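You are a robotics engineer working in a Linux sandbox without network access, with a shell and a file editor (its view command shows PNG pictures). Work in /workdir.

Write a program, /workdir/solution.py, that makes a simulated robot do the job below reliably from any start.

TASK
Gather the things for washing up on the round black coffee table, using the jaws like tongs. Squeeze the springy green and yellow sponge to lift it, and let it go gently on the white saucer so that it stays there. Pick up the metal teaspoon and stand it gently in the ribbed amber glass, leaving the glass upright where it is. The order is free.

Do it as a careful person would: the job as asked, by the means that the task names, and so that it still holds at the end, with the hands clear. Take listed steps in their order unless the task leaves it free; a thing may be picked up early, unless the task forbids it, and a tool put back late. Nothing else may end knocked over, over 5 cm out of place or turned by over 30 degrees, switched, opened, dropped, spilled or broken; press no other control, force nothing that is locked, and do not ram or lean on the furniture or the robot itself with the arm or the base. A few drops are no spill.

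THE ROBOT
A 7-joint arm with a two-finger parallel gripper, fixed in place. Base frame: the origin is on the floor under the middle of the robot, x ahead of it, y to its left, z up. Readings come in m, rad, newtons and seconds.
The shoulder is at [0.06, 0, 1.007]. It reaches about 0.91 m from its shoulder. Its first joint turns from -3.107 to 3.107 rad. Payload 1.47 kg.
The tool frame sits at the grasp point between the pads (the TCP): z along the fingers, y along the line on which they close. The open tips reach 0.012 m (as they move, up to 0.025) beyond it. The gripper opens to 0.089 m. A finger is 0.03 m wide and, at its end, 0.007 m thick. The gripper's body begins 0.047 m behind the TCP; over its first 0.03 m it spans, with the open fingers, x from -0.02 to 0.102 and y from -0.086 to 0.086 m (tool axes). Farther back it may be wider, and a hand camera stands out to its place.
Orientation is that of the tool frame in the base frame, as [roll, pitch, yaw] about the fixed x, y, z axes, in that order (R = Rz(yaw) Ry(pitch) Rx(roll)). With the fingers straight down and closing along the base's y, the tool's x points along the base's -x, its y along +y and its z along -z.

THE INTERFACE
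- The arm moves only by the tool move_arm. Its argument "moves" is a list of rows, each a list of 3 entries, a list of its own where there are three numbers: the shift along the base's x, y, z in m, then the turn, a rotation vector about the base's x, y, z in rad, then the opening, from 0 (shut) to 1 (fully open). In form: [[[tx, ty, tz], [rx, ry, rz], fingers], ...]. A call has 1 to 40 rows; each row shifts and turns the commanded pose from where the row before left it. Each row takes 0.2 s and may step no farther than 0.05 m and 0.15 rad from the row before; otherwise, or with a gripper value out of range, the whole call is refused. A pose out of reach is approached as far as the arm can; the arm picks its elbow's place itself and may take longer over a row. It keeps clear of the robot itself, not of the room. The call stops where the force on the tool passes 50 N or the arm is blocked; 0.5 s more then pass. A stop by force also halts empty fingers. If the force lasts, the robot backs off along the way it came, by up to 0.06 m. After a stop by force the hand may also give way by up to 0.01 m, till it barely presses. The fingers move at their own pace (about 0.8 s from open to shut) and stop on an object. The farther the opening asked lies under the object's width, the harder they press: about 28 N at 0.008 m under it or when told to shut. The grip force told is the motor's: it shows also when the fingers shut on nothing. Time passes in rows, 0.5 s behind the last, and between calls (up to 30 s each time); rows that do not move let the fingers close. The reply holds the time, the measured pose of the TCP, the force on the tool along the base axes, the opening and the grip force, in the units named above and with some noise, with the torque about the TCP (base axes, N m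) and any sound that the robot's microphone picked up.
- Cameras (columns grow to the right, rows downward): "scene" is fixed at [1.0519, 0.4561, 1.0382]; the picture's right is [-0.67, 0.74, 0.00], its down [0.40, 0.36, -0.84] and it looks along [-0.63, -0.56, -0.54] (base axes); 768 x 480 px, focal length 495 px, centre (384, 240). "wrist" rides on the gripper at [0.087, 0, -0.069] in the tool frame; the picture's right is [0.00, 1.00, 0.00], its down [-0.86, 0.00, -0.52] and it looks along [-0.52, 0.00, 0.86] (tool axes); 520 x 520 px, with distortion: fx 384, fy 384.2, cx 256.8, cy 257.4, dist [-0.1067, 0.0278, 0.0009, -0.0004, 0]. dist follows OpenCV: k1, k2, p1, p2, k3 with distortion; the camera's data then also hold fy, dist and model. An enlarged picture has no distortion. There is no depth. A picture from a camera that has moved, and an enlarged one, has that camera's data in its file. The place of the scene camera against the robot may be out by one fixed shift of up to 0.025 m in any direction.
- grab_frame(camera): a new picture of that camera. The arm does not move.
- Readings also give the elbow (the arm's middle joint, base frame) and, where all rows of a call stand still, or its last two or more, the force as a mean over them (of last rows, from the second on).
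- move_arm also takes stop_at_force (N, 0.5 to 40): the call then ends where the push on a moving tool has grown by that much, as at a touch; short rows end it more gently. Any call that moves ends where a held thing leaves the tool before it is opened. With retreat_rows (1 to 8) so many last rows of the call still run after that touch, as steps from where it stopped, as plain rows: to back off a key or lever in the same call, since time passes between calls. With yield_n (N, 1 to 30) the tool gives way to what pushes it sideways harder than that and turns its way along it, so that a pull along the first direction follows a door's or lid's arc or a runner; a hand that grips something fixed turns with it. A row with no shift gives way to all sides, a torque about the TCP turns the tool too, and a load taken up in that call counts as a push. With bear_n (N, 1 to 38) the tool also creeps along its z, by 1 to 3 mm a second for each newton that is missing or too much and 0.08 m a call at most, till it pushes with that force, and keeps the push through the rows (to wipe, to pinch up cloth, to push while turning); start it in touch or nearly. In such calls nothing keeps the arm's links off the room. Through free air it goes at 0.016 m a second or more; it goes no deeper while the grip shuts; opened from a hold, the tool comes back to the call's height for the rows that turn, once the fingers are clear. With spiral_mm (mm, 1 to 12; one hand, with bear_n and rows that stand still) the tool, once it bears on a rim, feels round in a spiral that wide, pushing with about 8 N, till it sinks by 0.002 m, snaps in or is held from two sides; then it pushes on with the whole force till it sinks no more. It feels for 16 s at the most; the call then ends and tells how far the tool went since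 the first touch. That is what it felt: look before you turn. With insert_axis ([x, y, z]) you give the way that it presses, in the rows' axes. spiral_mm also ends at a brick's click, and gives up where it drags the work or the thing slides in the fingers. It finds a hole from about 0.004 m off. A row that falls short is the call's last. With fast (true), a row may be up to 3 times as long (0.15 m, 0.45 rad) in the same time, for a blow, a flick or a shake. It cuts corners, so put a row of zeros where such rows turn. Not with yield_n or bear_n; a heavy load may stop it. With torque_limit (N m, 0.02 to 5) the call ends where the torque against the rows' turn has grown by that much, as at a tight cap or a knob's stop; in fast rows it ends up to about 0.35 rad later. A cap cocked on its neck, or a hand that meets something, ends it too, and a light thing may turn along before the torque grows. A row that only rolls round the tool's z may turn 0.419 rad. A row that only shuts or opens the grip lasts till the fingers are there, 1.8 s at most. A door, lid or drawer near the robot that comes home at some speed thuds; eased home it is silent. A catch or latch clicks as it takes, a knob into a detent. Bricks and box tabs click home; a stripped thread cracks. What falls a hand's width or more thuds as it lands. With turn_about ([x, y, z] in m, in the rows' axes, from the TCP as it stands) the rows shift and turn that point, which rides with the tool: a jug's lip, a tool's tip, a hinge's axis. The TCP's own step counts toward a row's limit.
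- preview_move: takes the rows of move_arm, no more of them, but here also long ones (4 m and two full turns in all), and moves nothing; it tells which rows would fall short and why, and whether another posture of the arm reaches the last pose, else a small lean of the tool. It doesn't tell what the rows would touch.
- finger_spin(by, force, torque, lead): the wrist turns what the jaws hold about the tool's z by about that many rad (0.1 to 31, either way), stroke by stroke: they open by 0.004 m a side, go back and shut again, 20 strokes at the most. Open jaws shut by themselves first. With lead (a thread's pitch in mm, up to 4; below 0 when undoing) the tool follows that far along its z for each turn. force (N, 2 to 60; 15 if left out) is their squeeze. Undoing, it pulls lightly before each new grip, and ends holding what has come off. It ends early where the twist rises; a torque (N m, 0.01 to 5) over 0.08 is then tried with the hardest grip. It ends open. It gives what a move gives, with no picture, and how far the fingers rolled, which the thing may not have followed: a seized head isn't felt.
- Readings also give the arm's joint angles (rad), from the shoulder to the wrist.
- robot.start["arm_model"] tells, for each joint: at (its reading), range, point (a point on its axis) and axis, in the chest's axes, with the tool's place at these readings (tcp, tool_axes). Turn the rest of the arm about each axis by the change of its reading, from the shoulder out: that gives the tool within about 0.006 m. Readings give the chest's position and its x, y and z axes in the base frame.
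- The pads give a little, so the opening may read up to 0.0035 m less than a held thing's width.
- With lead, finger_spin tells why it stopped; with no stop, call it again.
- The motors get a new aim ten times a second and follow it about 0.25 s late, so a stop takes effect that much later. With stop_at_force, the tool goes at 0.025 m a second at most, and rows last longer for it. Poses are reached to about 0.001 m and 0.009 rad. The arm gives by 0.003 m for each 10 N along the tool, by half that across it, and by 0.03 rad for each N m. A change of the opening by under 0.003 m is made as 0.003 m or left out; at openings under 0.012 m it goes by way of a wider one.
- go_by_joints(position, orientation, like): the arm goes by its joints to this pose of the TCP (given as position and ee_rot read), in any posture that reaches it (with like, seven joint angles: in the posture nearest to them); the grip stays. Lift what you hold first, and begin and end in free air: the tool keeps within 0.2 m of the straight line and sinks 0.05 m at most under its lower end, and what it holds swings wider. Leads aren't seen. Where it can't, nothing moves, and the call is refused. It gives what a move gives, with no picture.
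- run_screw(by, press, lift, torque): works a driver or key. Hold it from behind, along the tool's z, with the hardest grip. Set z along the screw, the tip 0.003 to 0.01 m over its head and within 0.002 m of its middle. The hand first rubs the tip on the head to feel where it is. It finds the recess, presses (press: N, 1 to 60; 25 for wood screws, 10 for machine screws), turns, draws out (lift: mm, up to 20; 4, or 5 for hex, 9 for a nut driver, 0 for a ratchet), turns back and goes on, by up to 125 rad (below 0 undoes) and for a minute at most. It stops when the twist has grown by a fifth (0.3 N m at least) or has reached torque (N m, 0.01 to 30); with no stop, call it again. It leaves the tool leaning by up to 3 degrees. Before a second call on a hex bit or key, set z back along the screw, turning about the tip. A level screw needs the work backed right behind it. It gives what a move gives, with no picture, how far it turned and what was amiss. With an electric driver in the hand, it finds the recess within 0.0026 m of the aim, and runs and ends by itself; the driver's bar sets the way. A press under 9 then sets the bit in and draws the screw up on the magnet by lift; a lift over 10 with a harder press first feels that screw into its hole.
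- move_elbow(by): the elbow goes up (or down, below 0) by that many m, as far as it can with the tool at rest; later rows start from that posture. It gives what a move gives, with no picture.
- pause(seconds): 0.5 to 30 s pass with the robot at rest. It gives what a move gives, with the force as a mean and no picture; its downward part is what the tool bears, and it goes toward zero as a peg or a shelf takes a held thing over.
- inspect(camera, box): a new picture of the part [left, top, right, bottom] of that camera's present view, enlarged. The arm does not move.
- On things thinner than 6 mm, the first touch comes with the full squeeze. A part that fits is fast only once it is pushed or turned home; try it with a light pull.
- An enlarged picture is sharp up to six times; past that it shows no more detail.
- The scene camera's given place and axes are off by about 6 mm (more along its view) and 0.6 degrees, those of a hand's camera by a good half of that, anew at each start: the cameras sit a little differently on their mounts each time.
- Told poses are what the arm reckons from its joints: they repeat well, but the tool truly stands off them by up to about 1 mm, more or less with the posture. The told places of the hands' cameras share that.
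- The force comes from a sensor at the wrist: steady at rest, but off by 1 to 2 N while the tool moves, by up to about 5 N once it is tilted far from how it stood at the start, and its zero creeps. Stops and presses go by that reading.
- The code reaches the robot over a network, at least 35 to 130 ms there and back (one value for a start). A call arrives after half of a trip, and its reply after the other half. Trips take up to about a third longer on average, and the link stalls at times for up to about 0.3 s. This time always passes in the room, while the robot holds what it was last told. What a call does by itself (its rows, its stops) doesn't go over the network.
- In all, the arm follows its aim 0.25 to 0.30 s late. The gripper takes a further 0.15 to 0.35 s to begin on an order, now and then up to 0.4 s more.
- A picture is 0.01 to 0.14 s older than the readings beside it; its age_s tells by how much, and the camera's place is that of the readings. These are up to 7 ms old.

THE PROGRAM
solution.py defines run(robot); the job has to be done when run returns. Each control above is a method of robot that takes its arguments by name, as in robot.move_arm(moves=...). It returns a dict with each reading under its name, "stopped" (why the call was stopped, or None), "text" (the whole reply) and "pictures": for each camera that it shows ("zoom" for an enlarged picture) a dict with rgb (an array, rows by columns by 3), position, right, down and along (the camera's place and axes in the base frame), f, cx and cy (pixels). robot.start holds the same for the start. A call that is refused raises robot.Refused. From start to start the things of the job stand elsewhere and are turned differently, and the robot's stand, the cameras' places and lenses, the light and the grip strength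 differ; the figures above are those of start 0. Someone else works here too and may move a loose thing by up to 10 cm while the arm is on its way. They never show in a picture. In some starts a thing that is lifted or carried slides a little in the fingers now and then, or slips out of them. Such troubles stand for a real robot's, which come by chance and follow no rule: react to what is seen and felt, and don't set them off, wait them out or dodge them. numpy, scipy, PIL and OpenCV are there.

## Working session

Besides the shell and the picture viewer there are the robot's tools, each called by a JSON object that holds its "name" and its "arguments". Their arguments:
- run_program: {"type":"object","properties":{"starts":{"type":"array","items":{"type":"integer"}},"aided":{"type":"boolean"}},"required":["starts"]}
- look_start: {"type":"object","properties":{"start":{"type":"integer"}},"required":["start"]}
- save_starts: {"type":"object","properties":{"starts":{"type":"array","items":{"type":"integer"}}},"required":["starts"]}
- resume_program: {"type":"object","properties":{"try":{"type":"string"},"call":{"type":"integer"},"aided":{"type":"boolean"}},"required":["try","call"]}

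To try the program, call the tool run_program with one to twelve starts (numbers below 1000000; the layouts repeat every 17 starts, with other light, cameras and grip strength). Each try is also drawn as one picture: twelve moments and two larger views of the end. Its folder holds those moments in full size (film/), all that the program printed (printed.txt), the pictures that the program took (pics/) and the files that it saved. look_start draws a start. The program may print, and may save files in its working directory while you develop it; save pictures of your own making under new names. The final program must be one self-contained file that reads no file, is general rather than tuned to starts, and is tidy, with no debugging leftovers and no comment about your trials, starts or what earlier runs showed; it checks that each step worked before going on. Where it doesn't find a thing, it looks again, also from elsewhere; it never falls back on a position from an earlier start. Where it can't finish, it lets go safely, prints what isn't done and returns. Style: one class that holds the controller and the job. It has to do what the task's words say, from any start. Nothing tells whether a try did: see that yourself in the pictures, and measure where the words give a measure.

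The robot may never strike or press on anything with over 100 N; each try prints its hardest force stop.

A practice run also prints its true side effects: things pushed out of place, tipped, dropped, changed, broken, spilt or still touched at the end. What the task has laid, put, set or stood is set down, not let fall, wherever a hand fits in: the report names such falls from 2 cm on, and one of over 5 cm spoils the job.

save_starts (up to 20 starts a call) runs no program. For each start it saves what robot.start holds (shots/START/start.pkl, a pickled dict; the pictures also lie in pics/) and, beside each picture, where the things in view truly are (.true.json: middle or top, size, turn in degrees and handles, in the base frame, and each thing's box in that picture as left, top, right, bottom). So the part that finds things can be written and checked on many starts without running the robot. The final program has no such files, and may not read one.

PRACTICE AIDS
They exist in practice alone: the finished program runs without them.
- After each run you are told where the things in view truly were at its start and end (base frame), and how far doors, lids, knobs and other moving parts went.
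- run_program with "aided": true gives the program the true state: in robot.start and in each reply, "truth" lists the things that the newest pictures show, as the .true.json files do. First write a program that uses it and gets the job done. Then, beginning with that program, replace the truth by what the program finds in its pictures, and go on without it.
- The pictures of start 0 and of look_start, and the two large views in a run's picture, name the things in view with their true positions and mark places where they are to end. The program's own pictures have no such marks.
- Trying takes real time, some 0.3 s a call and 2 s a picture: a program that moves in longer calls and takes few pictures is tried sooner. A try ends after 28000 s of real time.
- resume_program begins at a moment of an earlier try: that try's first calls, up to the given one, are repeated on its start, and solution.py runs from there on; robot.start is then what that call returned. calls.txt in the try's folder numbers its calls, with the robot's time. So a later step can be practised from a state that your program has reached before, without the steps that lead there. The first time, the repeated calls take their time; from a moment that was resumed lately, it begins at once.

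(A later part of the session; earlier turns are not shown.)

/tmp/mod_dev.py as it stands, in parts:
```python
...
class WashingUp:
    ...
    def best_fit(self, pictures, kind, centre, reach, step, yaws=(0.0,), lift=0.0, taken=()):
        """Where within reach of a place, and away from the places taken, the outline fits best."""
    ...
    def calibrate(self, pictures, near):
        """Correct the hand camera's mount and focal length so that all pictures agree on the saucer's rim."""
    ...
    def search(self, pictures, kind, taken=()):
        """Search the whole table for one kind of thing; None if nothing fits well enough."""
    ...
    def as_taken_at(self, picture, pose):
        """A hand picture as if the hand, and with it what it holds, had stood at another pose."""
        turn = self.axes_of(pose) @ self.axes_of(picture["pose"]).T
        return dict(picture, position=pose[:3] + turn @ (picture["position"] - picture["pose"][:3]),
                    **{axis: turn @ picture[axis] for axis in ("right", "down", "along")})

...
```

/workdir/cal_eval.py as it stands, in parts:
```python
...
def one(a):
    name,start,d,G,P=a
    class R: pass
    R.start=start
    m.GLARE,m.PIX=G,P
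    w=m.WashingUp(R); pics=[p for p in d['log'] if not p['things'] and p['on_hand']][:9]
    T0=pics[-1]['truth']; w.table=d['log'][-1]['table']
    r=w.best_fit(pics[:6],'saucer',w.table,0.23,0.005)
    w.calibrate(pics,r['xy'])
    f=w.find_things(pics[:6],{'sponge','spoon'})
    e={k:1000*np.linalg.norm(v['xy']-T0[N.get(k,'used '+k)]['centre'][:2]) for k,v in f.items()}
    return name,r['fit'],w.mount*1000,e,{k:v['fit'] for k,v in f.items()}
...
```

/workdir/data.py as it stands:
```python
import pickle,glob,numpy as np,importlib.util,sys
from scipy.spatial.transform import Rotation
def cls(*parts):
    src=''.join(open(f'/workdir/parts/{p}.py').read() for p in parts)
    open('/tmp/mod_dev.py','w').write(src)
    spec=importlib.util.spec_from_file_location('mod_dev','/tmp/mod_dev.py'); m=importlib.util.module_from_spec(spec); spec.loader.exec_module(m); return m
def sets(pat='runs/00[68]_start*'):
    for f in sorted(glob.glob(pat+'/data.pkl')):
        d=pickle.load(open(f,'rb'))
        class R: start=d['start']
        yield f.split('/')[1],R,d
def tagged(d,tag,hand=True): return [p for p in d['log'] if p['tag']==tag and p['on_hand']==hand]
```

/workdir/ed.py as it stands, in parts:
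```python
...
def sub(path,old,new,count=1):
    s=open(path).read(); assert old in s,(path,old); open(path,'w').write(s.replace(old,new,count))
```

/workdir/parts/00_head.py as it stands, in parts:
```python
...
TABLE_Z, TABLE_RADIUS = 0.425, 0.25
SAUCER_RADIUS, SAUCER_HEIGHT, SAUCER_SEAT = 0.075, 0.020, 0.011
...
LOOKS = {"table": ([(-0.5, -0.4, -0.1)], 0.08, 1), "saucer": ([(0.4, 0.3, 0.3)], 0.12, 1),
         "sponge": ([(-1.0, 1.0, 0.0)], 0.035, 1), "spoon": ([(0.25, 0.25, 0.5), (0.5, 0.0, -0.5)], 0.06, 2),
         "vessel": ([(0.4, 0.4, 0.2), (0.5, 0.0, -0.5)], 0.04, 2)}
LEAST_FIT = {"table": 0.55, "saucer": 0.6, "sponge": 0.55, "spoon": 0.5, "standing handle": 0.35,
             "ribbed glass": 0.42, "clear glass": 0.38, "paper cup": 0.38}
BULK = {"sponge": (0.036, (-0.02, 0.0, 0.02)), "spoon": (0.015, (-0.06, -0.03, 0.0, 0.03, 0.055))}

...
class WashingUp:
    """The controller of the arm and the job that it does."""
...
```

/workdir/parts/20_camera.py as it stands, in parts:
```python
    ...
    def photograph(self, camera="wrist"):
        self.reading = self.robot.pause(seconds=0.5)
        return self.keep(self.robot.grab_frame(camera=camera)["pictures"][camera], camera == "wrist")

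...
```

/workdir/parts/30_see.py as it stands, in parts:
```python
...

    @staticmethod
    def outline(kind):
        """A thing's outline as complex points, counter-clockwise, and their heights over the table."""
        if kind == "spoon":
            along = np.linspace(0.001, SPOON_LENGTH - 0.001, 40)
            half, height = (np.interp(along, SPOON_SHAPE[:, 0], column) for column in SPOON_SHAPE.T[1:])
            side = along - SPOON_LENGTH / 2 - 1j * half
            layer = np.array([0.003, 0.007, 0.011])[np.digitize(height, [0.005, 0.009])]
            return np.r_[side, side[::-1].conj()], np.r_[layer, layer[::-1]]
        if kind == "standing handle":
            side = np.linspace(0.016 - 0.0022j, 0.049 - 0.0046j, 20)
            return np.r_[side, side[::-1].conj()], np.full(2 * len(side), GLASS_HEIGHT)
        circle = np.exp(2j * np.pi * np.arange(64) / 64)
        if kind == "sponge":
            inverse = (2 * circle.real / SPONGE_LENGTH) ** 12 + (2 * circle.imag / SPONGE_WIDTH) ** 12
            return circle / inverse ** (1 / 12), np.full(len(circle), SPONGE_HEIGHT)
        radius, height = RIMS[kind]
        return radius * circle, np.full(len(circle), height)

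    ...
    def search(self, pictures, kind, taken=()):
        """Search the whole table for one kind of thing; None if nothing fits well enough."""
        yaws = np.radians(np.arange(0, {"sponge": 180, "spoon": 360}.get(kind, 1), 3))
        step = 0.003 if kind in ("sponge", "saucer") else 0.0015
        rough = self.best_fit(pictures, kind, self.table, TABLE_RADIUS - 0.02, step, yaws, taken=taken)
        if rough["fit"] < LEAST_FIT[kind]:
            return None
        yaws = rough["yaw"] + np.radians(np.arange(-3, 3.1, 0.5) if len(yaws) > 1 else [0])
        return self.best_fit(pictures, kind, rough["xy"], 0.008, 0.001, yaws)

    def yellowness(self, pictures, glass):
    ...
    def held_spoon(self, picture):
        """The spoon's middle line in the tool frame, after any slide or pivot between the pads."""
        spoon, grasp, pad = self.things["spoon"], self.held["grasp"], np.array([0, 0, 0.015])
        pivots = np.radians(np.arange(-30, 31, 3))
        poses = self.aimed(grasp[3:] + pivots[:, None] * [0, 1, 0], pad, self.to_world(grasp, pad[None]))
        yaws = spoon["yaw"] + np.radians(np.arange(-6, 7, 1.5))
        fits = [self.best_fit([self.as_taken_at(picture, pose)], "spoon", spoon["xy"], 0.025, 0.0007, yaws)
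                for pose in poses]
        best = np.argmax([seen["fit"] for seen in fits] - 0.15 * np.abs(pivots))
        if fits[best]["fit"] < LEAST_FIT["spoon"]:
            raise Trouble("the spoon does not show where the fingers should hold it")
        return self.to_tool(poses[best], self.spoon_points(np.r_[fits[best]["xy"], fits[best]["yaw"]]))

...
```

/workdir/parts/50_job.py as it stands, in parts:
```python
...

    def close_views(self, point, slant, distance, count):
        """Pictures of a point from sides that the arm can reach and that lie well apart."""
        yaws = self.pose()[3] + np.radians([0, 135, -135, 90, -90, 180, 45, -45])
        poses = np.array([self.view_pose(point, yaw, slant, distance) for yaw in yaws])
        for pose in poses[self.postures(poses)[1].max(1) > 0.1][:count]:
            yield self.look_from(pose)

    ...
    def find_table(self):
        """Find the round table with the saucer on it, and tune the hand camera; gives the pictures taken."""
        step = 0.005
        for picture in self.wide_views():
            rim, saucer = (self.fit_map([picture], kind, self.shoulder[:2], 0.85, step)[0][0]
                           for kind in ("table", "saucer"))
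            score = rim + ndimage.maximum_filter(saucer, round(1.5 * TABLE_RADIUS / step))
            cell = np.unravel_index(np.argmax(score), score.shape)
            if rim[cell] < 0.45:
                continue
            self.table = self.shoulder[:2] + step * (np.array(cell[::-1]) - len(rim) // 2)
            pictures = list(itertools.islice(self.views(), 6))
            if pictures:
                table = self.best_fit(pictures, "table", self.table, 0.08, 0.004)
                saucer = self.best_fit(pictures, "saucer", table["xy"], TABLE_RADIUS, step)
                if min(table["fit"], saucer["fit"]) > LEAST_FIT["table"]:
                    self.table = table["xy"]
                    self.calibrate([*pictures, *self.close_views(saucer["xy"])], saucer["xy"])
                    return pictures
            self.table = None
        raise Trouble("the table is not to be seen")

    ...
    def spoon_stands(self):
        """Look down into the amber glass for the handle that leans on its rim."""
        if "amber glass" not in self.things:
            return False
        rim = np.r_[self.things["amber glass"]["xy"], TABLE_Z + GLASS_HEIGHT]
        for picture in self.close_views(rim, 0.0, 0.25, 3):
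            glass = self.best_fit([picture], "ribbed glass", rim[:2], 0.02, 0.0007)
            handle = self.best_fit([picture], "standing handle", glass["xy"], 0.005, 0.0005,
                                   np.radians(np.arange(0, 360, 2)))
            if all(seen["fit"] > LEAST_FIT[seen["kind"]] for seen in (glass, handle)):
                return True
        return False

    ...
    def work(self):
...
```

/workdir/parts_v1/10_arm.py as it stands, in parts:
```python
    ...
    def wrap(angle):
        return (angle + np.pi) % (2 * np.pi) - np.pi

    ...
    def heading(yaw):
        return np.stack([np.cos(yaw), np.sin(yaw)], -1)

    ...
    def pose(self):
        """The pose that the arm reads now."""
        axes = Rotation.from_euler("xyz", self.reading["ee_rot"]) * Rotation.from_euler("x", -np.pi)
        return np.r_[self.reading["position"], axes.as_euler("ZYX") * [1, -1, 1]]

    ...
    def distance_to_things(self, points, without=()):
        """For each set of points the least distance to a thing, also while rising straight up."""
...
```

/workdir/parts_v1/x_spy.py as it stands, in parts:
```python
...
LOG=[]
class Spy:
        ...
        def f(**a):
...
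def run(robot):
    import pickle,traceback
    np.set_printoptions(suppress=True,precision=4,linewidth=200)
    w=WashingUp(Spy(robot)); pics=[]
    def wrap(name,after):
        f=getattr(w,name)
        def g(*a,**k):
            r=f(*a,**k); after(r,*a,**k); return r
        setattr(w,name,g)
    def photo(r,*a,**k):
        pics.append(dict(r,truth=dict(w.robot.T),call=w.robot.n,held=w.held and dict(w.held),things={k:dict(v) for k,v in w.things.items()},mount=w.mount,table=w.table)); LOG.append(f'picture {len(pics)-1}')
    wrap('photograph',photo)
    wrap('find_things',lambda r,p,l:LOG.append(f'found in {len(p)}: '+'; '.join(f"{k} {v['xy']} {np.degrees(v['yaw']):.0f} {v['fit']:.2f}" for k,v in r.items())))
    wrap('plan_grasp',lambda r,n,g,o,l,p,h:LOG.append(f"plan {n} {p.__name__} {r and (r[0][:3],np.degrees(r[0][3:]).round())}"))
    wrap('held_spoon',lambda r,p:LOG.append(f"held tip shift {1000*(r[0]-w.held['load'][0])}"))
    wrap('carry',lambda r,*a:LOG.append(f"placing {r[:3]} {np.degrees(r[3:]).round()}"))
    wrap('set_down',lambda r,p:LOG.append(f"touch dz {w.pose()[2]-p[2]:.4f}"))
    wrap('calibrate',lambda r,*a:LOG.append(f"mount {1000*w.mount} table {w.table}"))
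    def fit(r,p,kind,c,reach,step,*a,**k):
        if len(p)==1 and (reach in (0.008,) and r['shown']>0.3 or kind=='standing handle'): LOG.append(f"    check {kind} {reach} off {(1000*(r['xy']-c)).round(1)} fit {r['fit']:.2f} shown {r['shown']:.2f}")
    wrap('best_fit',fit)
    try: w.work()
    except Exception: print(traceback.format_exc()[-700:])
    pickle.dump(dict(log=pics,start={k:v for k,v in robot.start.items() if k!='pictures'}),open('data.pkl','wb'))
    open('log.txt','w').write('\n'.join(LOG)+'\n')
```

```bash
cd /workdir && diff -r parts_v1 parts | head -120
```

```text
diff -r parts_v1/00_head.py parts/00_head.py
18c18
< MOUNT_PLAY = np.array([0.003, 0.003, 0.003, 0.006, 0.006, 0.006])
---
> MOUNT_PLAY = np.array([0.003, 0.003, 0.004, 0.006, 0.006, 0.006, 0.005])
23c23
< SAUCER_RADIUS, SAUCER_HEIGHT, SAUCER_SEAT = 0.0745, 0.020, 0.011
---
> SAUCER_RADIUS, SAUCER_HEIGHT, SAUCER_SEAT = 0.075, 0.020, 0.011
83c83
<         self.mount = np.zeros(6)
---
>         self.mount = np.zeros(len(MOUNT_PLAY))
diff -r parts_v1/20_camera.py parts/20_camera.py
41c41,42
<             local = (local - mount[:3]) @ Rotation.from_rotvec(mount[3:]).as_matrix()
---
>             local = (local - mount[:3]) @ Rotation.from_rotvec(mount[3:6]).as_matrix()
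>             local = local / [1, 1, 1 + mount[6]]
diff -r parts_v1/30_see.py parts/30_see.py
68,77c68,84
<     def calibrate(self, pictures, marks):
<         """Correct the hand camera's mount so that the pictures agree on where the marks are."""
<         sightings = []
<         for number, mark in enumerate(marks):
<             z = TABLE_Z + self.outline(mark["kind"])[1][0]
<             for picture in pictures:
<                 seen = self.best_fit([picture], mark["kind"], mark["xy"], 0.015, 0.001, [mark["yaw"]])
<                 if seen["shown"] > 0.8 and seen["fit"] > 0.5:
<                     sightings.append((picture, number, z, self.project(picture, np.r_[seen["xy"], z])))
<         guess = np.ravel([mark["xy"] for mark in marks])
---
>     def saucer_rim(self, picture, near):
>         """Where a picture shows the saucer's rim: its points from the middle, their pixels and normals."""
>         middle = self.best_fit([picture], "saucer", near, 0.03, 0.003)["xy"]
>         outward = np.c_[self.heading(np.radians(np.arange(0, 360, 5))), np.zeros(72)]
>         radii = SAUCER_RADIUS + np.linspace(-0.008, 0.008, 81)
>         spokes = self.project(picture, np.r_[middle, TABLE_Z + SAUCER_HEIGHT] + outward[:, None] * radii[:, None])
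>         shade, free = (ndimage.map_coordinates(layer, spokes.T[::-1], order=order).T
>                        for layer, order in ((picture["rgb"].mean(2), 3), (picture["free"], 0)))
>         edge = spokes[np.arange(len(spokes)), ndimage.gaussian_filter1d(shade, 2, order=1).argmin(1)]
>         normals = (np.roll(spokes[:, 40], -1, 0) - np.roll(spokes[:, 40], 1, 0))[:, ::-1] * [-1, 1]
>         normals /= np.linalg.norm(normals, axis=1, keepdims=True)
>         clear = free.all(1) & (shade[:, :10].mean(1) > 1.8 * shade[:, -10:].mean(1))
>         return SAUCER_RADIUS * outward[clear], edge[clear], normals[clear]
> 
>     def calibrate(self, pictures, near):
>         """Correct the hand camera's mount and focal length so that all pictures agree on the saucer's rim."""
>         rims = [(picture, *self.saucer_rim(picture, near)) for picture in pictures]
80,83c87,90
<             mount, places = unknowns[:6], unknowns[6:].reshape(-1, 2)
<             return np.concatenate([mount / MOUNT_PLAY, (places.ravel() - guess) / 0.02] + [
<                 (self.project(picture, np.r_[places[number], z], mount) - pixel) / 0.4
<                 for picture, number, z, pixel in sightings])
---
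>             mount, middle = unknowns[:-2], np.r_[unknowns[-2:], TABLE_Z + SAUCER_HEIGHT]
>             return np.concatenate([mount / MOUNT_PLAY, (middle[:2] - near) / 0.02] + [
>                 ((self.project(picture, middle + points, mount) - edge) * normals).sum(1) / 2
>                 for picture, points, edge, normals in rims])
85c92
<         self.mount = optimize.least_squares(misses, np.r_[self.mount, guess], loss="soft_l1", x_scale=0.003).x[:6]
---
>         self.mount = optimize.least_squares(misses, np.r_[self.mount, near], loss="soft_l1", x_scale="jac").x[:-2]
diff -r parts_v1/50_job.py parts/50_job.py
40,46c40,46
<             table = pictures and self.best_fit(pictures, "table", self.table, 0.08, 0.004)
<             if table and table["fit"] > LEAST_FIT["table"]:
<                 self.table = table["xy"]
<                 marks = list(filter(None, (self.search(pictures, kind) for kind in ("saucer", "sponge")))) or [table]
<                 close = self.close_views(np.r_[marks[0]["xy"], TABLE_Z + SAUCER_HEIGHT], 0.3, 0.28, 3)
<                 self.calibrate([*pictures, *close], marks)
<                 return pictures
---
>             if pictures:
>                 table = self.best_fit(pictures, "table", self.table, 0.08, 0.004)
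>                 saucer = self.best_fit(pictures, "saucer", table["xy"], TABLE_RADIUS, step)
>                 if min(table["fit"], saucer["fit"]) > LEAST_FIT["table"]:
>                     self.table = table["xy"]
>                     self.calibrate([*pictures, *self.close_views(saucer["xy"])], saucer["xy"])
>                     return pictures
```

```bash
cd /workdir && cat > sp_eval3.py <<'E'
import sys,pickle,numpy as np,multiprocessing as mp
from data import *
np.set_printoptions(suppress=True,precision=2,linewidth=200)
m=cls('00_head','10_arm','20_camera','30_see','40_plan','50_job')
L2=m.LOOKS['spoon']; L1b=([(-0.3,-0.4,1.0)],0.04,1)
def one(f):
    d=pickle.load(open(f+'/data.pkl','rb'))
    class R: pass
    R.start=d['start']
    w=m.WashingUp(R); pics=d['log'][1:10]
    T0=pics[-1]['truth']; w.table=d['log'][-1]['table']
    r=w.best_fit(pics[:6],'saucer',w.table,0.25,0.005)
    w.calibrate(pics,r['xy'])
    s=f[5:]
    t=T0['teaspoon']
    for L in (L2,L1b):
        m.LOOKS['spoon']=L; x=w.search(pics[:6],'spoon')
        s+=f" | {1000*(x['xy']-t['centre'][:2])} yaw {np.degrees(x['yaw']):.1f} fit {x['fit']:.2f}"
    s+=f" {[v for k,v in t.items() if 'turn' in k]}"
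    for p in d['log'][10:]:
        sp=p['things'].get('spoon')
        if not sp: continue
        if not p['held'] and p['pose'][2]<0.63 and np.linalg.norm(p['pose'][:2]-sp['xy'])<0.06:
            s+=f"\n    close z {p['pose'][2]:.2f}"
            for L in (L2,L1b):
                m.LOOKS['spoon']=L; x=w.best_fit([p],'spoon',sp['xy'],0.008,0.001,[sp['yaw']])
                s+=f" | {1000*(x['xy']-p['truth']['teaspoon']['centre'][:2])} fit {x['fit']:.2f} shown {x['shown']:.2f}"
        if p['held'] and p['held']['name']=='spoon' and p['pose'][2]>0.68 and len(sys.argv)>1:
            s+=f"\n    held pitch {np.degrees(p['pose'][4]):.0f}"
            for L in (L2,L1b):
                m.LOOKS['spoon']=L; x=w.best_fit([w.as_taken_at(p,p['held']['grasp'])],'spoon',sp['xy'],0.02,0.001,sp['yaw']+np.radians([-3,-1.5,0,1.5,3]))
                s+=f" | {1000*(x['xy']-sp['xy'])} fit {x['fit']:.2f} shown {x['shown']:.2f}"
    return s
with mp.Pool(2) as p: print('\n'.join(p.map(one,sorted(glob.glob('runs/009*')+glob.glob('runs/010*')))))
E
time python3 sp_eval3.py held
```

```text
009_start11 | [ 0.51 -0.59] yaw 44.0 fit 0.65 | [ 0.23 -0.69] yaw 44.0 fit 0.79 []
    close z 0.62 | [ 0.84 -0.77] fit 0.80 shown 0.77 | [ 0.75 -1.19] fit 0.92 shown 0.77
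    close z 0.49 | [ 0.57 -1.6 ] fit 0.75 shown 1.00 | [ 0.75 -1.41] fit 0.88 shown 1.00
    close z 0.62 | [-0.17 -0.48] fit 0.75 shown 0.85 | [-0.12 -0.53] fit 0.91 shown 0.85
    close z 0.49 | [-0.72 -1.51] fit 0.75 shown 1.00 | [-0.34 -1.22] fit 0.85 shown 1.00
    close z 0.61 | [-1.35  0.73] fit 0.67 shown 1.00 | [-0.86 -0.14] fit 0.86 shown 1.00
    close z 0.49 | [-0.29 -2.24] fit 0.61 shown 1.00 | [-0.45 -1.4 ] fit 0.79 shown 1.00
    held pitch -0 | [-0.88 -1.49] fit 0.69 shown 0.50 | [ 0.03 -1.99] fit 0.84 shown 0.44
    held pitch -30 | [-0.57 -2.12] fit 0.73 shown 0.55 | [-15.04   2.07] fit 0.40 shown 0.38
009_start14 | [ 0.68 -0.11] yaw 228.5 fit 0.54 | [0.66 0.06] yaw 228.0 fit 0.74 []
    close z 0.62 | [-0.61 -0.94] fit 0.71 shown 1.00 | [-0.19 -0.55] fit 0.89 shown 1.00
    close z 0.48 | [-0.58 -0.33] fit 0.79 shown 1.00 | [0.76 1.27] fit 0.92 shown 1.00
    close z 0.61 | [0.52 0.66] fit 0.77 shown 0.90 | [0.1  0.16] fit 0.91 shown 0.90
    close z 0.49 | [1.06 1.96] fit 0.78 shown 1.00 | [0.09 0.72] fit 0.92 shown 1.00
    close z 0.61 | [ 0.   -0.89] fit 0.72 shown 1.00 | [-1.28 -2.6 ] fit 0.87 shown 1.00
    close z 0.49 | [-1.01 -2.71] fit 0.71 shown 0.94 | [-2.28 -4.47] fit 0.88 shown 0.94
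    close z 0.62 | [-0.47 -0.57] fit 0.71 shown 1.00 | [-0.32 -0.8 ] fit 0.85 shown 1.00
    close z 0.49 | [-0.32 -1.11] fit 0.69 shown 1.00 | [-0.76 -0.88] fit 0.74 shown 1.00
    held pitch -0 | [ 3.06 17.59] fit 0.55 shown 0.40 | [-2.17 -0.75] fit 0.85 shown 0.43
    held pitch -35 | [-2.02  1.11] fit 0.58 shown 0.46 | [10.78  2.32] fit 0.36 shown 0.51
010_start101 | [ 0.39 -0.19] yaw 135.5 fit 0.63 | [-0.47  0.5 ] yaw 135.5 fit 0.78 []
    close z 0.62 | [-0.23  0.53] fit 0.69 shown 1.00 | [ 0.15 -0.33] fit 0.86 shown 1.00
    close z 0.48 | [-0.45  0.39] fit 0.74 shown 1.00 | [-1.51  1.25] fit 0.84 shown 1.00
    close z 0.62 | [ 0.11 -0.73] fit 0.73 shown 1.00 | [0.05 0.2 ] fit 0.88 shown 1.00
    close z 0.49 | [ 0.32 -0.16] fit 0.65 shown 1.00 | [-0.52  0.46] fit 0.84 shown 1.00
    close z 0.61 | [ 0.7  -1.02] fit 0.70 shown 1.00 | [ 0.43 -0.23] fit 0.85 shown 1.00
    close z 0.49 | [-0.38  0.79] fit 0.68 shown 1.00 | [0.02 1.57] fit 0.76 shown 1.00
    held pitch -0 | [ 0.36 -3.41] fit 0.57 shown 0.46 | [ 0.36 -3.39] fit 0.61 shown 0.46
    held pitch -35 | [-0.45 -3.75] fit 0.63 shown 0.44 | [ 0.24 -5.4 ] fit 0.54 shown 0.45
010_start102 | [ 0.49 -0.8 ] yaw 135.5 fit 0.79 | [ 0.19 -0.7 ] yaw 135.5 fit 0.84 []
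    close z 0.62 | [-0.15 -0.68] fit 0.81 shown 1.00 | [ 0.17 -1.12] fit 0.89 shown 1.00
    close z 0.48 | [ 0.   -0.53] fit 0.87 shown 1.00 | [ 3.29 -3.89] fit 0.84 shown 1.00
    close z 0.61 | [0.01 0.79] fit 0.81 shown 1.00 | [ 0.34 -0.29] fit 0.90 shown 1.00
    close z 0.49 | [ 1.09 -0.6 ] fit 0.64 shown 1.00 | [ 1.39 -2.61] fit 0.74 shown 1.00
    held pitch 0 | [-0.78  5.27] fit 0.69 shown 0.49 | [-0.94  4.88] fit 0.80 shown 0.45
    held pitch -31 | [-0.67  4.67] fit 0.61 shown 0.47 | [-1.71  5.2 ] fit 0.43 shown 0.46
010_start103 | [0.03 0.35] yaw 36.5 fit 0.53 | [0.42 0.65] yaw 36.5 fit 0.64 []
    close z 0.61 | [0.38 0.04] fit 0.75 shown 1.00 | [0.97 0.38] fit 0.90 shown 1.00
    close z 0.49 | [0.96 0.25] fit 0.79 shown 0.93 | [1.92 0.9 ] fit 0.92 shown 0.93
    close z 0.61 | [ 0.79 -0.24] fit 0.80 shown 1.00 | [ 0.63 -0.11] fit 0.91 shown 1.00
    close z 0.49 | [-0.94  2.46] fit 0.64 shown 1.00 | [-0.77  0.92] fit 0.72 shown 1.00
    held pitch -0 | [-1.73  2.73] fit 0.52 shown 0.50 | [-0.83  2.65] fit 0.78 shown 0.47
    held pitch -30 | [-2.35  3.26] fit 0.77 shown 0.50 | [-2.29  4.3 ] fit 0.86 shown 0.47
010_start104 | [ 0.18 -1.54] yaw 56.0 fit 0.55 | [ 1.14 -0.44] yaw 56.5 fit 0.74 []
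    close z 0.62 | [-1.53 -1.26] fit 0.53 shown 1.00 | [-1.22 -1.37] fit 0.76 shown 1.00
    close z 0.49 | [-2.4  -2.28] fit 0.71 shown 1.00 | [-1.66 -1.26] fit 0.87 shown 1.00
    close z 0.61 | [ 0.7  -3.16] fit 0.79 shown 1.00 | [ 0.88 -2.87] fit 0.74 shown 1.00
    close z 0.49 | [ 0.16 -0.78] fit 0.65 shown 1.00 | [ 0.2 -0.9] fit 0.70 shown 1.00
    held pitch -0 | [-0.75  8.01] fit 0.57 shown 0.61 | [-2.07  6.64] fit 0.82 shown 0.47
    held pitch 9 | [-0.27  4.38] fit 0.72 shown 0.45 | [0.03 5.66] fit 0.80 shown 0.45
    held pitch 9 | [0.85 5.78] fit 0.77 shown 0.45 | [-0.29  5.87] fit 0.94 shown 0.45
    held pitch 10 | [-0.6   7.16] fit 0.64 shown 0.49 | [-0.34  6.26] fit 0.71 shown 0.46
    held pitch -0 | [-0.95  7.33] fit 0.60 shown 0.61 | [-2.13  6.19] fit 0.83 shown 0.46
    held pitch -31 | [-0.98  5.85] fit 0.63 shown 0.54 | [ 0.   16.31] fit 0.52 shown 0.52
010_start105 | [ 0.4  -0.26] yaw 315.5 fit 0.68 | [ 0.47 -0.27] yaw 315.0 fit 0.77 []
    close z 0.62 | [ 0.61 -0.79] fit 0.75 shown 1.00 | [ 0.48 -0.27] fit 0.85 shown 1.00
    close z 0.49 | [ 0.23 -0.37] fit 0.78 shown 1.00 | [ 2.2  -2.16] fit 0.81 shown 1.00
    close z 0.62 | [ 0.62 -1.48] fit 0.67 shown 1.00 | [-0.38  2.29] fit 0.74 shown 1.00
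    close z 0.49 | [0.29 1.13] fit 0.66 shown 1.00 | [-0.86  3.29] fit 0.62 shown 1.00
    held pitch -0 | [0.   2.68] fit 0.63 shown 0.44 | [0.15 2.86] fit 0.85 shown 0.44
    held pitch -30 | [-0.56  3.85] fit 0.63 shown 0.50 | [-1.52  6.71] fit 0.46 shown 0.49
010_start106 | [-1.45 -0.14] yaw 132.5 fit 0.65 | [-1.71  0.1 ] yaw 132.5 fit 0.81 []
    close z 0.61 | [-0.85  0.08] fit 0.78 shown 1.00 | [-0.82  0.02] fit 0.91 shown 1.00
    close z 0.49 | [-0.92  0.53] fit 0.78 shown 1.00 | [-0.56  0.34] fit 0.81 shown 1.00
    held pitch -0 | [-3.11  1.25] fit 0.57 shown 0.47 | [-3.15  0.24] fit 0.82 shown 0.44
    held pitch -35 | [-1.59  1.29] fit 0.58 shown 0.46 | [ 1.5  -2.28] fit 0.56 shown 0.46
010_start107 | [1.23 0.27] yaw 130.0 fit 0.53 | [ 2.05 -0.63] yaw 130.0 fit 0.67 []
    close z 0.62 | [0.37 0.34] fit 0.65 shown 1.00 | [ 1.83 -1.78] fit 0.86 shown 1.00
    close z 0.49 | [0.17 1.02] fit 0.63 shown 1.00 | [-1.14  1.68] fit 0.72 shown 1.00
    held pitch 0 | [-1.75  0.66] fit 0.64 shown 0.46 | [-2.94  0.69] fit 0.86 shown 0.43
    held pitch -31 | [-1.45  1.35] fit 0.72 shown 0.49 | [15.77 -1.52] fit 0.47 shown 0.35
010_start108 | [1.67 0.02] yaw 135.5 fit 0.52 | [ 1.38 -0.08] yaw 135.0 fit 0.66 []
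    close z 0.61 | [0.61 0.99] fit 0.56 shown 1.00 | [ 1.27 -0.13] fit 0.84 shown 1.00
    close z 0.49 | [0.08 0.95] fit 0.71 shown 1.00 | [ 3.26 -2.43] fit 0.79 shown 1.00
    close z 0.61 | [ 2.09 -0.71] fit 0.48 shown 1.00 | [ 0.91 -0.58] fit 0.72 shown 1.00
    close z 0.49 | [-1.82  1.69] fit 0.54 shown 1.00 | [ 1.12 -0.63] fit 0.71 shown 1.00
    close z 0.62 | [1.05 1.37] fit 0.52 shown 1.00 | [0.77 0.98] fit 0.81 shown 1.00
    close z 0.49 | [0.35 1.37] fit 0.67 shown 1.00 | [ 2.88 -1.91] fit 0.79 shown 1.00
    close z 0.62 | [1.17 0.77] fit 0.54 shown 1.00 | [1.15 0.48] fit 0.78 shown 1.00
    close z 0.49 | [0.58 1.14] fit 0.71 shown 1.00 | [ 3.56 -2.56] fit 0.80 shown 1.00
    close z 0.61 | [0.38 2.99] fit 0.66 shown 1.00 | [-0.17  3.43] fit 0.57 shown 1.00
    close z 0.49 | [0.98 0.5 ] fit 0.52 shown 1.00 | [ 1.39 -3.39] fit 0.48 shown 1.00
    held pitch 0 | [ 0.1  -1.99] fit 0.65 shown 0.45 | [-0.11 -2.76] fit 0.81 shown 0.44
    held pitch -30 | [ 0.2  -2.72] fit 0.60 shown 0.47 | [-3.52 11.24] fit 0.47 shown 0.46
010_start109 | [-0.54 -0.61] yaw 223.0 fit 0.64 | [-1.06 -1.45] yaw 223.0 fit 0.67 []
    close z 0.61 | [0.82 0.57] fit 0.75 shown 1.00 | [1.45 1.25] fit 0.89 shown 1.00
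    close z 0.49 | [-0.45  0.42] fit 0.66 shown 1.00 | [-1.36 -0.94] fit 0.79 shown 1.00
    held pitch -0 | [-0.95  0.27] fit 0.63 shown 0.45 | [-0.95 -0.49] fit 0.92 shown 0.44
    held pitch -25 | [-0.27  1.26] fit 0.68 shown 0.45 | [-1.5  -0.25] fit 0.61 shown 0.45
010_start110 | [ 0.78 -0.27] yaw 135.5 fit 0.64 | [ 0.74 -0.7 ] yaw 135.5 fit 0.77 []
    close z 0.62 | [-0.33  0.74] fit 0.74 shown 1.00 | [-1.07  1.12] fit 0.85 shown 1.00
    close z 0.49 | [-0.41  0.82] fit 0.77 shown 1.00 | [ 2.91 -2.68] fit 0.80 shown 1.00
    close z 0.62 | [-1.18  0.08] fit 0.77 shown 1.00 | [-0.89  0.17] fit 0.91 shown 1.00
    close z 0.49 | [-1.17  2.41] fit 0.65 shown 1.00 | [-1.01  0.56] fit 0.84 shown 1.00
    held pitch 0 | [0.   3.18] fit 0.56 shown 0.54 | [-0.6   2.94] fit 0.83 shown 0.49
    held pitch -31 | [-0.51  2.51] fit 0.56 shown 0.50 | [-0.12  0.94] fit 0.67 shown 0.50
010_start111 | [-0.6   0.93] yaw 135.0 fit 0.70 | [-0.69  0.83] yaw 135.0 fit 0.83 []
    close z 0.62 | [0.02 0.41] fit 0.80 shown 1.00 | [-0.04  0.26] fit 0.91 shown 1.00
    close z 0.48 | [0.3  0.68] fit 0.85 shown 1.00 | [ 1.99 -1.44] fit 0.82 shown 1.00
    close z 0.62 | [ 0.38 -1.68] fit 0.76 shown 1.00 | [ 0.24 -0.11] fit 0.87 shown 1.00
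    close z 0.49 | [0.59 0.86] fit 0.71 shown 1.00 | [0.26 0.02] fit 0.81 shown 1.00
    held pitch -0 | [ 0.85 -7.45] fit 0.58 shown 0.43 | [ 2.49 -6.65] fit 0.73 shown 0.39
    held pitch -30 | [ 0.8  -7.58] fit 0.50 shown 0.41 | [  0.55 -11.39] fit 0.48 shown 0.40
010_start112 | [-1.7   0.14] yaw 179.5 fit 0.66 | [-1.87 -0.25] yaw 180.5 fit 0.81 []
    close z 0.61 | [ 0.07 -0.12] fit 0.70 shown 1.00 | [ 0.1  -0.05] fit 0.88 shown 1.00
    close z 0.49 | [1.41 0.22] fit 0.76 shown 1.00 | [ 3.68 -0.13] fit 0.84 shown 1.00
    close z 0.62 | [-0.75  0.75] fit 0.73 shown 1.00 | [ 0.85 -1.61] fit 0.81 shown 1.00
    close z 0.49 | [-1.68 -0.09] fit 0.66 shown 1.00 | [ 0.43 -1.62] fit 0.69 shown 1.00
    held pitch 0 | [ 1.87 -3.31] fit 0.72 shown 0.57 | [ 2.39 -3.73] fit 0.89 shown 0.51
    held pitch -30 | [ 1.8  -2.96] fit 0.71 shown 0.62 | [ 3.12 -5.34] fit 0.82 shown 0.52
real	0m25.419s
user	0m38.627s
sys	0m5.356s
```

```bash
cd /workdir && python3 - <<'E'
from ed import *
sub(S,'''        if kind == "spoon":
            along''','''        if kind in ("spoon", "gleaming spoon"):
            along''')
sub(S,'''        rough = self.best_fit(pictures, kind, self.table, TABLE_RADIUS - 0.02, step, yaws, taken=taken)
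        if rough["fit"] < LEAST_FIT[kind]:
            return None
        yaws = rough["yaw"] + np.radians(np.arange(-3, 3.1, 0.5) if len(yaws) > 1 else [0])
        return self.best_fit(pictures, kind, rough["xy"], 0.008, 0.001, yaws)
''','''        for guise in ("gleaming spoon", kind) if kind == "spoon" else (kind,):
            rough = self.best_fit(pictures, guise, self.table, TABLE_RADIUS - 0.02, step, yaws, taken=taken)
            if rough["fit"] > LEAST_FIT[guise]:
                turns = np.radians(np.arange(-3, 3.1, 0.5) if len(yaws) > 1 else [0])
                return self.best_fit(pictures, kind, rough["xy"], 0.008, 0.001, rough["yaw"] + turns)
        return None
''')
sub(H,'''         "vessel": ([(0.4, 0.4, 0.2), (0.5, 0.0, -0.5)], 0.04, 2)}
LEAST_FIT = {"table": 0.55, "saucer": 0.6, "sponge": 0.55, "spoon": 0.5, "standing handle": 0.35,
             "ribbed glass": 0.42, "clear glass": 0.38, "paper cup": 0.38}
''','''         "gleaming spoon": ([(-0.3, -0.4, 1.0)], 0.04, 1), "vessel": ([(0.4, 0.4, 0.2), (0.5, 0.0, -0.5)], 0.04, 2)}
LEAST_FIT = {"table": 0.45, "saucer": 0.55, "sponge": 0.5, "spoon": 0.5, "gleaming spoon": 0.5, "held spoon": 0.44,
             "standing handle": 0.35, "ribbed glass": 0.42, "clear glass": 0.38, "paper cup": 0.38}
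''')
sub(S,'if fits[best]["fit"] < LEAST_FIT["spoon"]:','if fits[best]["fit"] < LEAST_FIT["held spoon"]:')
sub(J,'''                if min(table["fit"], saucer["fit"]) > LEAST_FIT["table"]:
                    self.table = table["xy"]
                    self.calibrate([*pictures, *self.close_views(saucer["xy"])], saucer["xy"])
''','''                if self.convinces(table, saucer):
                    close = self.close_views(np.r_[saucer["xy"], TABLE_Z + SAUCER_HEIGHT], 0.3, 0.28)
                    self.calibrate([*pictures, *close], saucer["xy"])
                    self.table = table["xy"]
''')
sub(J,'if rim[cell] < 0.45:','if rim[cell] < LEAST_FIT["table"]:')
sub(J,'''def close_views(self, point, slant, distance, count):
        """Pictures of a point from sides''','''def close_views(self, point, slant, distance):
        """Pictures of a point from three sides''')
sub(J,'> 0.1][:count]:','> 0.1][:3]:')
sub(J,'self.close_views(rim, 0.0, 0.25, 3)','self.close_views(rim, 0.0, 0.25)')
sub(J,'if all(seen["fit"] > LEAST_FIT[seen["kind"]] for seen in (glass, handle)):','if self.convinces(glass, handle):')
sub(S,'if rough["fit"] > LEAST_FIT[guise]:','if self.convinces(rough):')
sub(S,'''    def saucer_rim(''','''    @staticmethod
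    def convinces(*fits):
        return all(seen["fit"] > LEAST_FIT[seen["kind"]] for seen in fits)

    def saucer_rim(''')
E
cat > parts/x_stress.py <<'E'

def tamper(w):
    """Development only: spoil the beliefs as if someone had moved a thing."""
    rng=np.random.default_rng(int(abs(w.robot.start['position'][0])*1e5)); done=set()
    def shift(name,tag,lo=0.015,hi=0.10):
        if (name,tag) in done or name not in w.things: return None
        done.add((name,tag)); t=w.things[name]
        for _ in range(300):
            d=rng.uniform(lo,hi)*w.heading(rng.uniform(0,6.283)); xy=t['xy']+d
            own=max(np.abs(t['spread']))+t['radius']
            if np.linalg.norm(xy-w.table)<0.26-own and w.distance_to_things(np.array([[[*xy,TABLE_Z]]]),(name,))[0]>t['radius']+0.01:
                t['xy']=xy; print('TAMPER',name,tag,d.round(3)); LOG.append(f'TAMPER {name} {tag} {d}'); return d
    carry,sd=w.carry,w.set_down
    def c(goal,*a):
        if goal: shift(goal,'carry')
        return carry(goal,*a)
    w.carry=c
    for f,n in (('lay_sponge','sponge'),('stand_spoon','spoon')):
        def mk(f,n):
            o=getattr(w,f)
            def g(): shift(n,'take',hi=0.05); o()
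            setattr(w,f,g)
        mk(f,n)
E
python3 - <<'E'
from ed import *
sub(X,"    try: w.work()","    if 'tamper' in globals(): tamper(w)\n    try: w.work()")
sub(X,"""wrap('set_down',lambda r,p:LOG.append(f"touch dz {w.pose()[2]-p[2]:.4f}"))""","""wrap('set_down',lambda r,p,*a:LOG.append(f"touch dz {w.pose()[2]-p[2]:.4f}") or (w.held['name']=='spoon' and p[2]>0.5 and w.photograph()))""")
E
cat > mk.sh <<'E'
#!/bin/bash
# mk.sh [dev|stress]
cd /workdir; P="parts/00_head.py parts/10_arm.py parts/20_camera.py parts/30_see.py parts/40_plan.py parts/50_job.py"
[ "$1" = dev ] && P="$P parts/x_spy.py"
[ "$1" = stress ] && P="$P parts/x_spy.py parts/x_stress.py"
./build.sh $P
E
./mk.sh stress; sed -i 's/^    m.GLARE,m.PIX=G,P$//' cal_eval.py; python3 cal_eval.py '[(0,0)]'
```

```text
1124 solution.py
== 0 0
amber glass err 1.51 max 2.41 fit 0.646 min 0.580 n 14
clear glass err 1.44 max 2.77 fit 0.661 min 0.575 n 14
paper cup err 2.12 max 3.14 fit 0.622 min 0.567 n 14
saucer err 0.93 max 1.79 fit 0.912 min 0.869 n 14
smoked glass err 1.25 max 3.11 fit 0.685 min 0.614 n 14
sponge err 1.26 max 2.30 fit 0.758 min 0.694 n 14
spoon err 1.11 max 3.60 fit 0.620 min 0.515 n 14
```

{"name": "run_program", "arguments": {"starts": [113,114,115,116,117,118], "aided": true}}

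```text
start 113: the program ran to its end; ended at 397 s after 209 calls; force stops 0; side effects: none; picture: runs/011_start113/film.png
truly, at the start (base frame, m): sponge middle [0.618, 0.371, 0.441]; saucer middle [0.466, 0.298, 0.435], turned 45.0 degrees; teaspoon middle [0.547, 0.12, 0.432], turned 44.0 degrees; used amber glass middle [0.588, 0.006, 0.486], turned -165.0 degrees; used clear glass middle [0.46, 0.143, 0.484], turned 45.0 degrees
truly, at the end (base frame, m): sponge middle [0.467, 0.299, 0.452]; saucer middle [0.466, 0.298, 0.435], turned 45.0 degrees; teaspoon middle [0.579, 0.021, 0.502], turned -62.0 degrees; used amber glass middle [0.588, 0.006, 0.486], turned -165.0 degrees; used clear glass middle [0.46, 0.143, 0.484], turned 45.0 degrees; used paper cup middle [0.727, 0.189, 0.464], turned 165.0 degrees; used smoked glass middle [0.73, 0.29, 0.486], turned 45.0 degrees; round coffee table middle [0.595, 0.197, 0.212], turned 45.0 degrees
TAMPER sponge take [-0.02  -0.021]
The sponge does not show where it was.
Trouble: the way to the sponge has to be planned anew.
TAMPER spoon take [0.001 0.044]
The spoon does not show where it was.
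Trouble: the way to the spoon has to be planned anew.
TAMPER saucer carry [-0.03  -0.011]
The saucer does not show where it was.
TAMPER amber glass carry [-0.004  0.072]
The amber glass does not show where it was.
The sponge is in its place.
The spoon is in its place.

start 114: the program ran to its end; ended at 382 s after 206 calls; force stops 0; side effects: none; picture: runs/011_start114/film.png
truly, at the start (base frame, m): sponge middle [0.52, 0.102, 0.441]; saucer middle [0.663, 0.182, 0.435], turned -135.0 degrees; teaspoon middle [0.521, 0.295, 0.432], turned -45.0 degrees; used amber glass middle [0.505, 0.471, 0.486], turned 161.0 degrees; used smoked glass middle [0.398, 0.189, 0.486], turned -135.0 degrees; used paper cup middle [0.401, 0.291, 0.464], turned -15.0 degrees
truly, at the end (base frame, m): sponge middle [0.663, 0.181, 0.452]; saucer middle [0.663, 0.182, 0.435], turned -135.0 degrees; teaspoon middle [0.52, 0.46, 0.503], turned 140.0 degrees; used amber glass middle [0.505, 0.471, 0.486], turned 161.0 degrees; used paper cup middle [0.401, 0.291, 0.464], turned -15.0 degrees; used clear glass middle [0.669, 0.336, 0.484], turned -135.0 degrees; used smoked glass middle [0.398, 0.189, 0.486], turned -135.0 degrees
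TAMPER sponge take [0.008 0.045]
The sponge does not show where it was.
Trouble: the way to the sponge has to be planned anew.
TAMPER spoon take [0.015 0.004]
The spoon does not show where it was.
Trouble: the way to the spoon has to be planned anew.
TAMPER saucer carry [-0.012 -0.013]
The saucer does not show where it was.
TAMPER amber glass carry [-0.009 -0.019]
The amber glass does not show where it was.
The sponge is in its place.
The spoon is in its place.

start 115: the program ran to its end; ended at 492 s after 261 calls; force stops 0; side effects: none; picture: runs/011_start115/film.png
truly, at the start (base frame, m): sponge middle [0.477, 0.526, 0.441]; saucer middle [0.322, 0.442, 0.435], turned 45.0 degrees; teaspoon middle [0.464, 0.328, 0.432], turned 135.0 degrees; used amber glass middle [0.484, 0.178, 0.486], turned 35.0 degrees; used paper cup middle [0.584, 0.332, 0.464], turned 165.0 degrees; used smoked glass middle [0.587, 0.434, 0.486], turned 45.0 degrees
truly, at the end (base frame, m): sponge middle [0.323, 0.442, 0.452]; saucer middle [0.322, 0.442, 0.435], turned 45.0 degrees; teaspoon middle [0.484, 0.159, 0.503], turned 89.0 degrees; used amber glass middle [0.484, 0.178, 0.486], turned 35.0 degrees; used clear glass middle [0.316, 0.287, 0.484], turned 45.0 degrees; used paper cup middle [0.584, 0.332, 0.464], turned 165.0 degrees; used smoked glass middle [0.587, 0.434, 0.486], turned 45.0 degrees; round coffee table middle [0.451, 0.341, 0.212], turned 45.0 degrees
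TAMPER sponge take [ 0.006 -0.016]
The sponge does not show where it was.
Trouble: the way to the sponge has to be planned anew.
TAMPER spoon take [-0.016 -0.021]
The spoon does not show where it was.
Trouble: the way to the spoon has to be planned anew.
TAMPER saucer carry [0.025 0.019]
The saucer does not show where it was.
!! STOP 161 stopped in row 3: the held thing left the tool; the commande
Trouble: the arm was stopped (stopped in row 3: the held thing left the tool; the commanded pose is now the measured one).
TAMPER amber glass carry [-0.009  0.055]
The amber glass does not show where it was.
Trouble: it found no way there; nothing moved.
The sponge is in its place.
The spoon is in its place.

start 116: the program ran to its end; ended at 392 s after 218 calls; force stops 0; side effects: none; picture: runs/011_start116/film.png
truly, at the start (base frame, m): sponge middle [0.636, 0.411, 0.441]; saucer middle [0.499, 0.344, 0.435], turned 45.0 degrees; teaspoon middle [0.613, 0.204, 0.432], turned -132.0 degrees; used amber glass middle [0.598, 0.059, 0.486], turned -77.0 degrees
truly, at the end (base frame, m): sponge middle [0.5, 0.346, 0.452]; saucer middle [0.499, 0.344, 0.435], turned 45.0 degrees; teaspoon middle [0.587, 0.072, 0.502], turned -55.0 degrees; used amber glass middle [0.598, 0.059, 0.486], turned -77.0 degrees; used clear glass middle [0.493, 0.189, 0.484], turned 45.0 degrees; used paper cup middle [0.76, 0.234, 0.464], turned 165.0 degrees; used smoked glass middle [0.763, 0.336, 0.486], turned 45.0 degrees; round coffee table middle [0.628, 0.243, 0.212], turned 45.0 degrees
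TAMPER sponge take [-0.001  0.029]
The sponge does not show where it was.
Trouble: the way to the sponge has to be planned anew.
TAMPER spoon take [-0.006  0.029]
The spoon does not show where it was.
Trouble: the way to the spoon has to be planned anew.
TAMPER saucer carry [ 0.021 -0.033]
The saucer does not show where it was.
TAMPER amber glass carry [-0.012  0.031]
The amber glass does not show where it was.
The sponge is in its place.
The spoon is in its place.

start 117: the program ran to its end; ended at 596 s after 309 calls; force stops 0; side effects: none; picture: runs/011_start117/film.png
truly, at the start (base frame, m): sponge middle [0.544, 0.255, 0.441]; saucer middle [0.404, 0.178, 0.435], turned 45.0 degrees; teaspoon middle [0.6, -0.097, 0.432], turned 31.0 degrees; used amber glass middle [0.472, -0.069, 0.486], turned 154.0 degrees; used clear glass middle [0.398, 0.024, 0.484], turned 45.0 degrees
truly, at the end (base frame, m): sponge middle [0.405, 0.179, 0.452]; saucer middle [0.404, 0.178, 0.435], turned 45.0 degrees; teaspoon middle [0.467, -0.054, 0.502], turned -66.0 degrees; used amber glass middle [0.472, -0.069, 0.486], turned 154.0 degrees; used clear glass middle [0.398, 0.024, 0.484], turned 45.0 degrees; used paper cup middle [0.666, 0.069, 0.464], turned 165.0 degrees; used smoked glass middle [0.669, 0.171, 0.486], turned 45.0 degrees; round coffee table middle [0.533, 0.078, 0.212], turned 45.0 degrees
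TAMPER sponge take [-0.006  0.018]
The sponge does not show where it was.
Trouble: the way to the sponge has to be planned anew.
TAMPER spoon take [-0.009  0.024]
The spoon does not show where it was.
Trouble: the way to the spoon has to be planned anew.
TAMPER saucer carry [-0.028 -0.027]
The saucer does not show where it was.
Trouble: the fingers have no good hold of the spoon.
TAMPER amber glass carry [-0.002 -0.031]
The amber glass does not show where it was.
Trouble: the spoon has slipped.
The sponge is in its place.
The spoon is in its place.

start 118: the program ran to its end; ended at 438 s after 227 calls; force stops 0; side effects: none; picture: runs/011_start118/film.png
truly, at the start (base frame, m): sponge middle [0.587, 0.377, 0.441]; saucer middle [0.394, 0.299, 0.435], turned 45.0 degrees; teaspoon middle [0.535, 0.186, 0.432], turned 135.0 degrees; used amber glass middle [0.503, 0.022, 0.486], turned 131.0 degrees; used paper cup middle [0.655, 0.19, 0.464], turned 165.0 degrees
truly, at the end (base frame, m): sponge middle [0.395, 0.301, 0.452]; saucer middle [0.394, 0.299, 0.435], turned 45.0 degrees; teaspoon middle [0.495, 0.042, 0.504], turned -72.0 degrees; used amber glass middle [0.503, 0.022, 0.486], turned 131.0 degrees; used clear glass middle [0.388, 0.144, 0.484], turned 45.0 degrees; used paper cup middle [0.655, 0.19, 0.464], turned 165.0 degrees; used smoked glass middle [0.658, 0.292, 0.486], turned 45.0 degrees; round coffee table middle [0.523, 0.199, 0.212], turned 45.0 degrees
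TAMPER sponge take [ 0.028 -0.   ]
The sponge does not show where it was.
Trouble: the way to the sponge has to be planned anew.
TAMPER spoon take [ 0.002 -0.027]
The spoon does not show where it was.
Trouble: the way to the spoon has to be planned anew.
The sponge does not show where it was.
Trouble: the way to the sponge has to be planned anew.
TAMPER amber glass carry [-0.098  0.002]
The amber glass does not show where it was.
TAMPER saucer carry [0.028 0.007]
The saucer does not show where it was.
The sponge is in its place.
The spoon is in its place.
```

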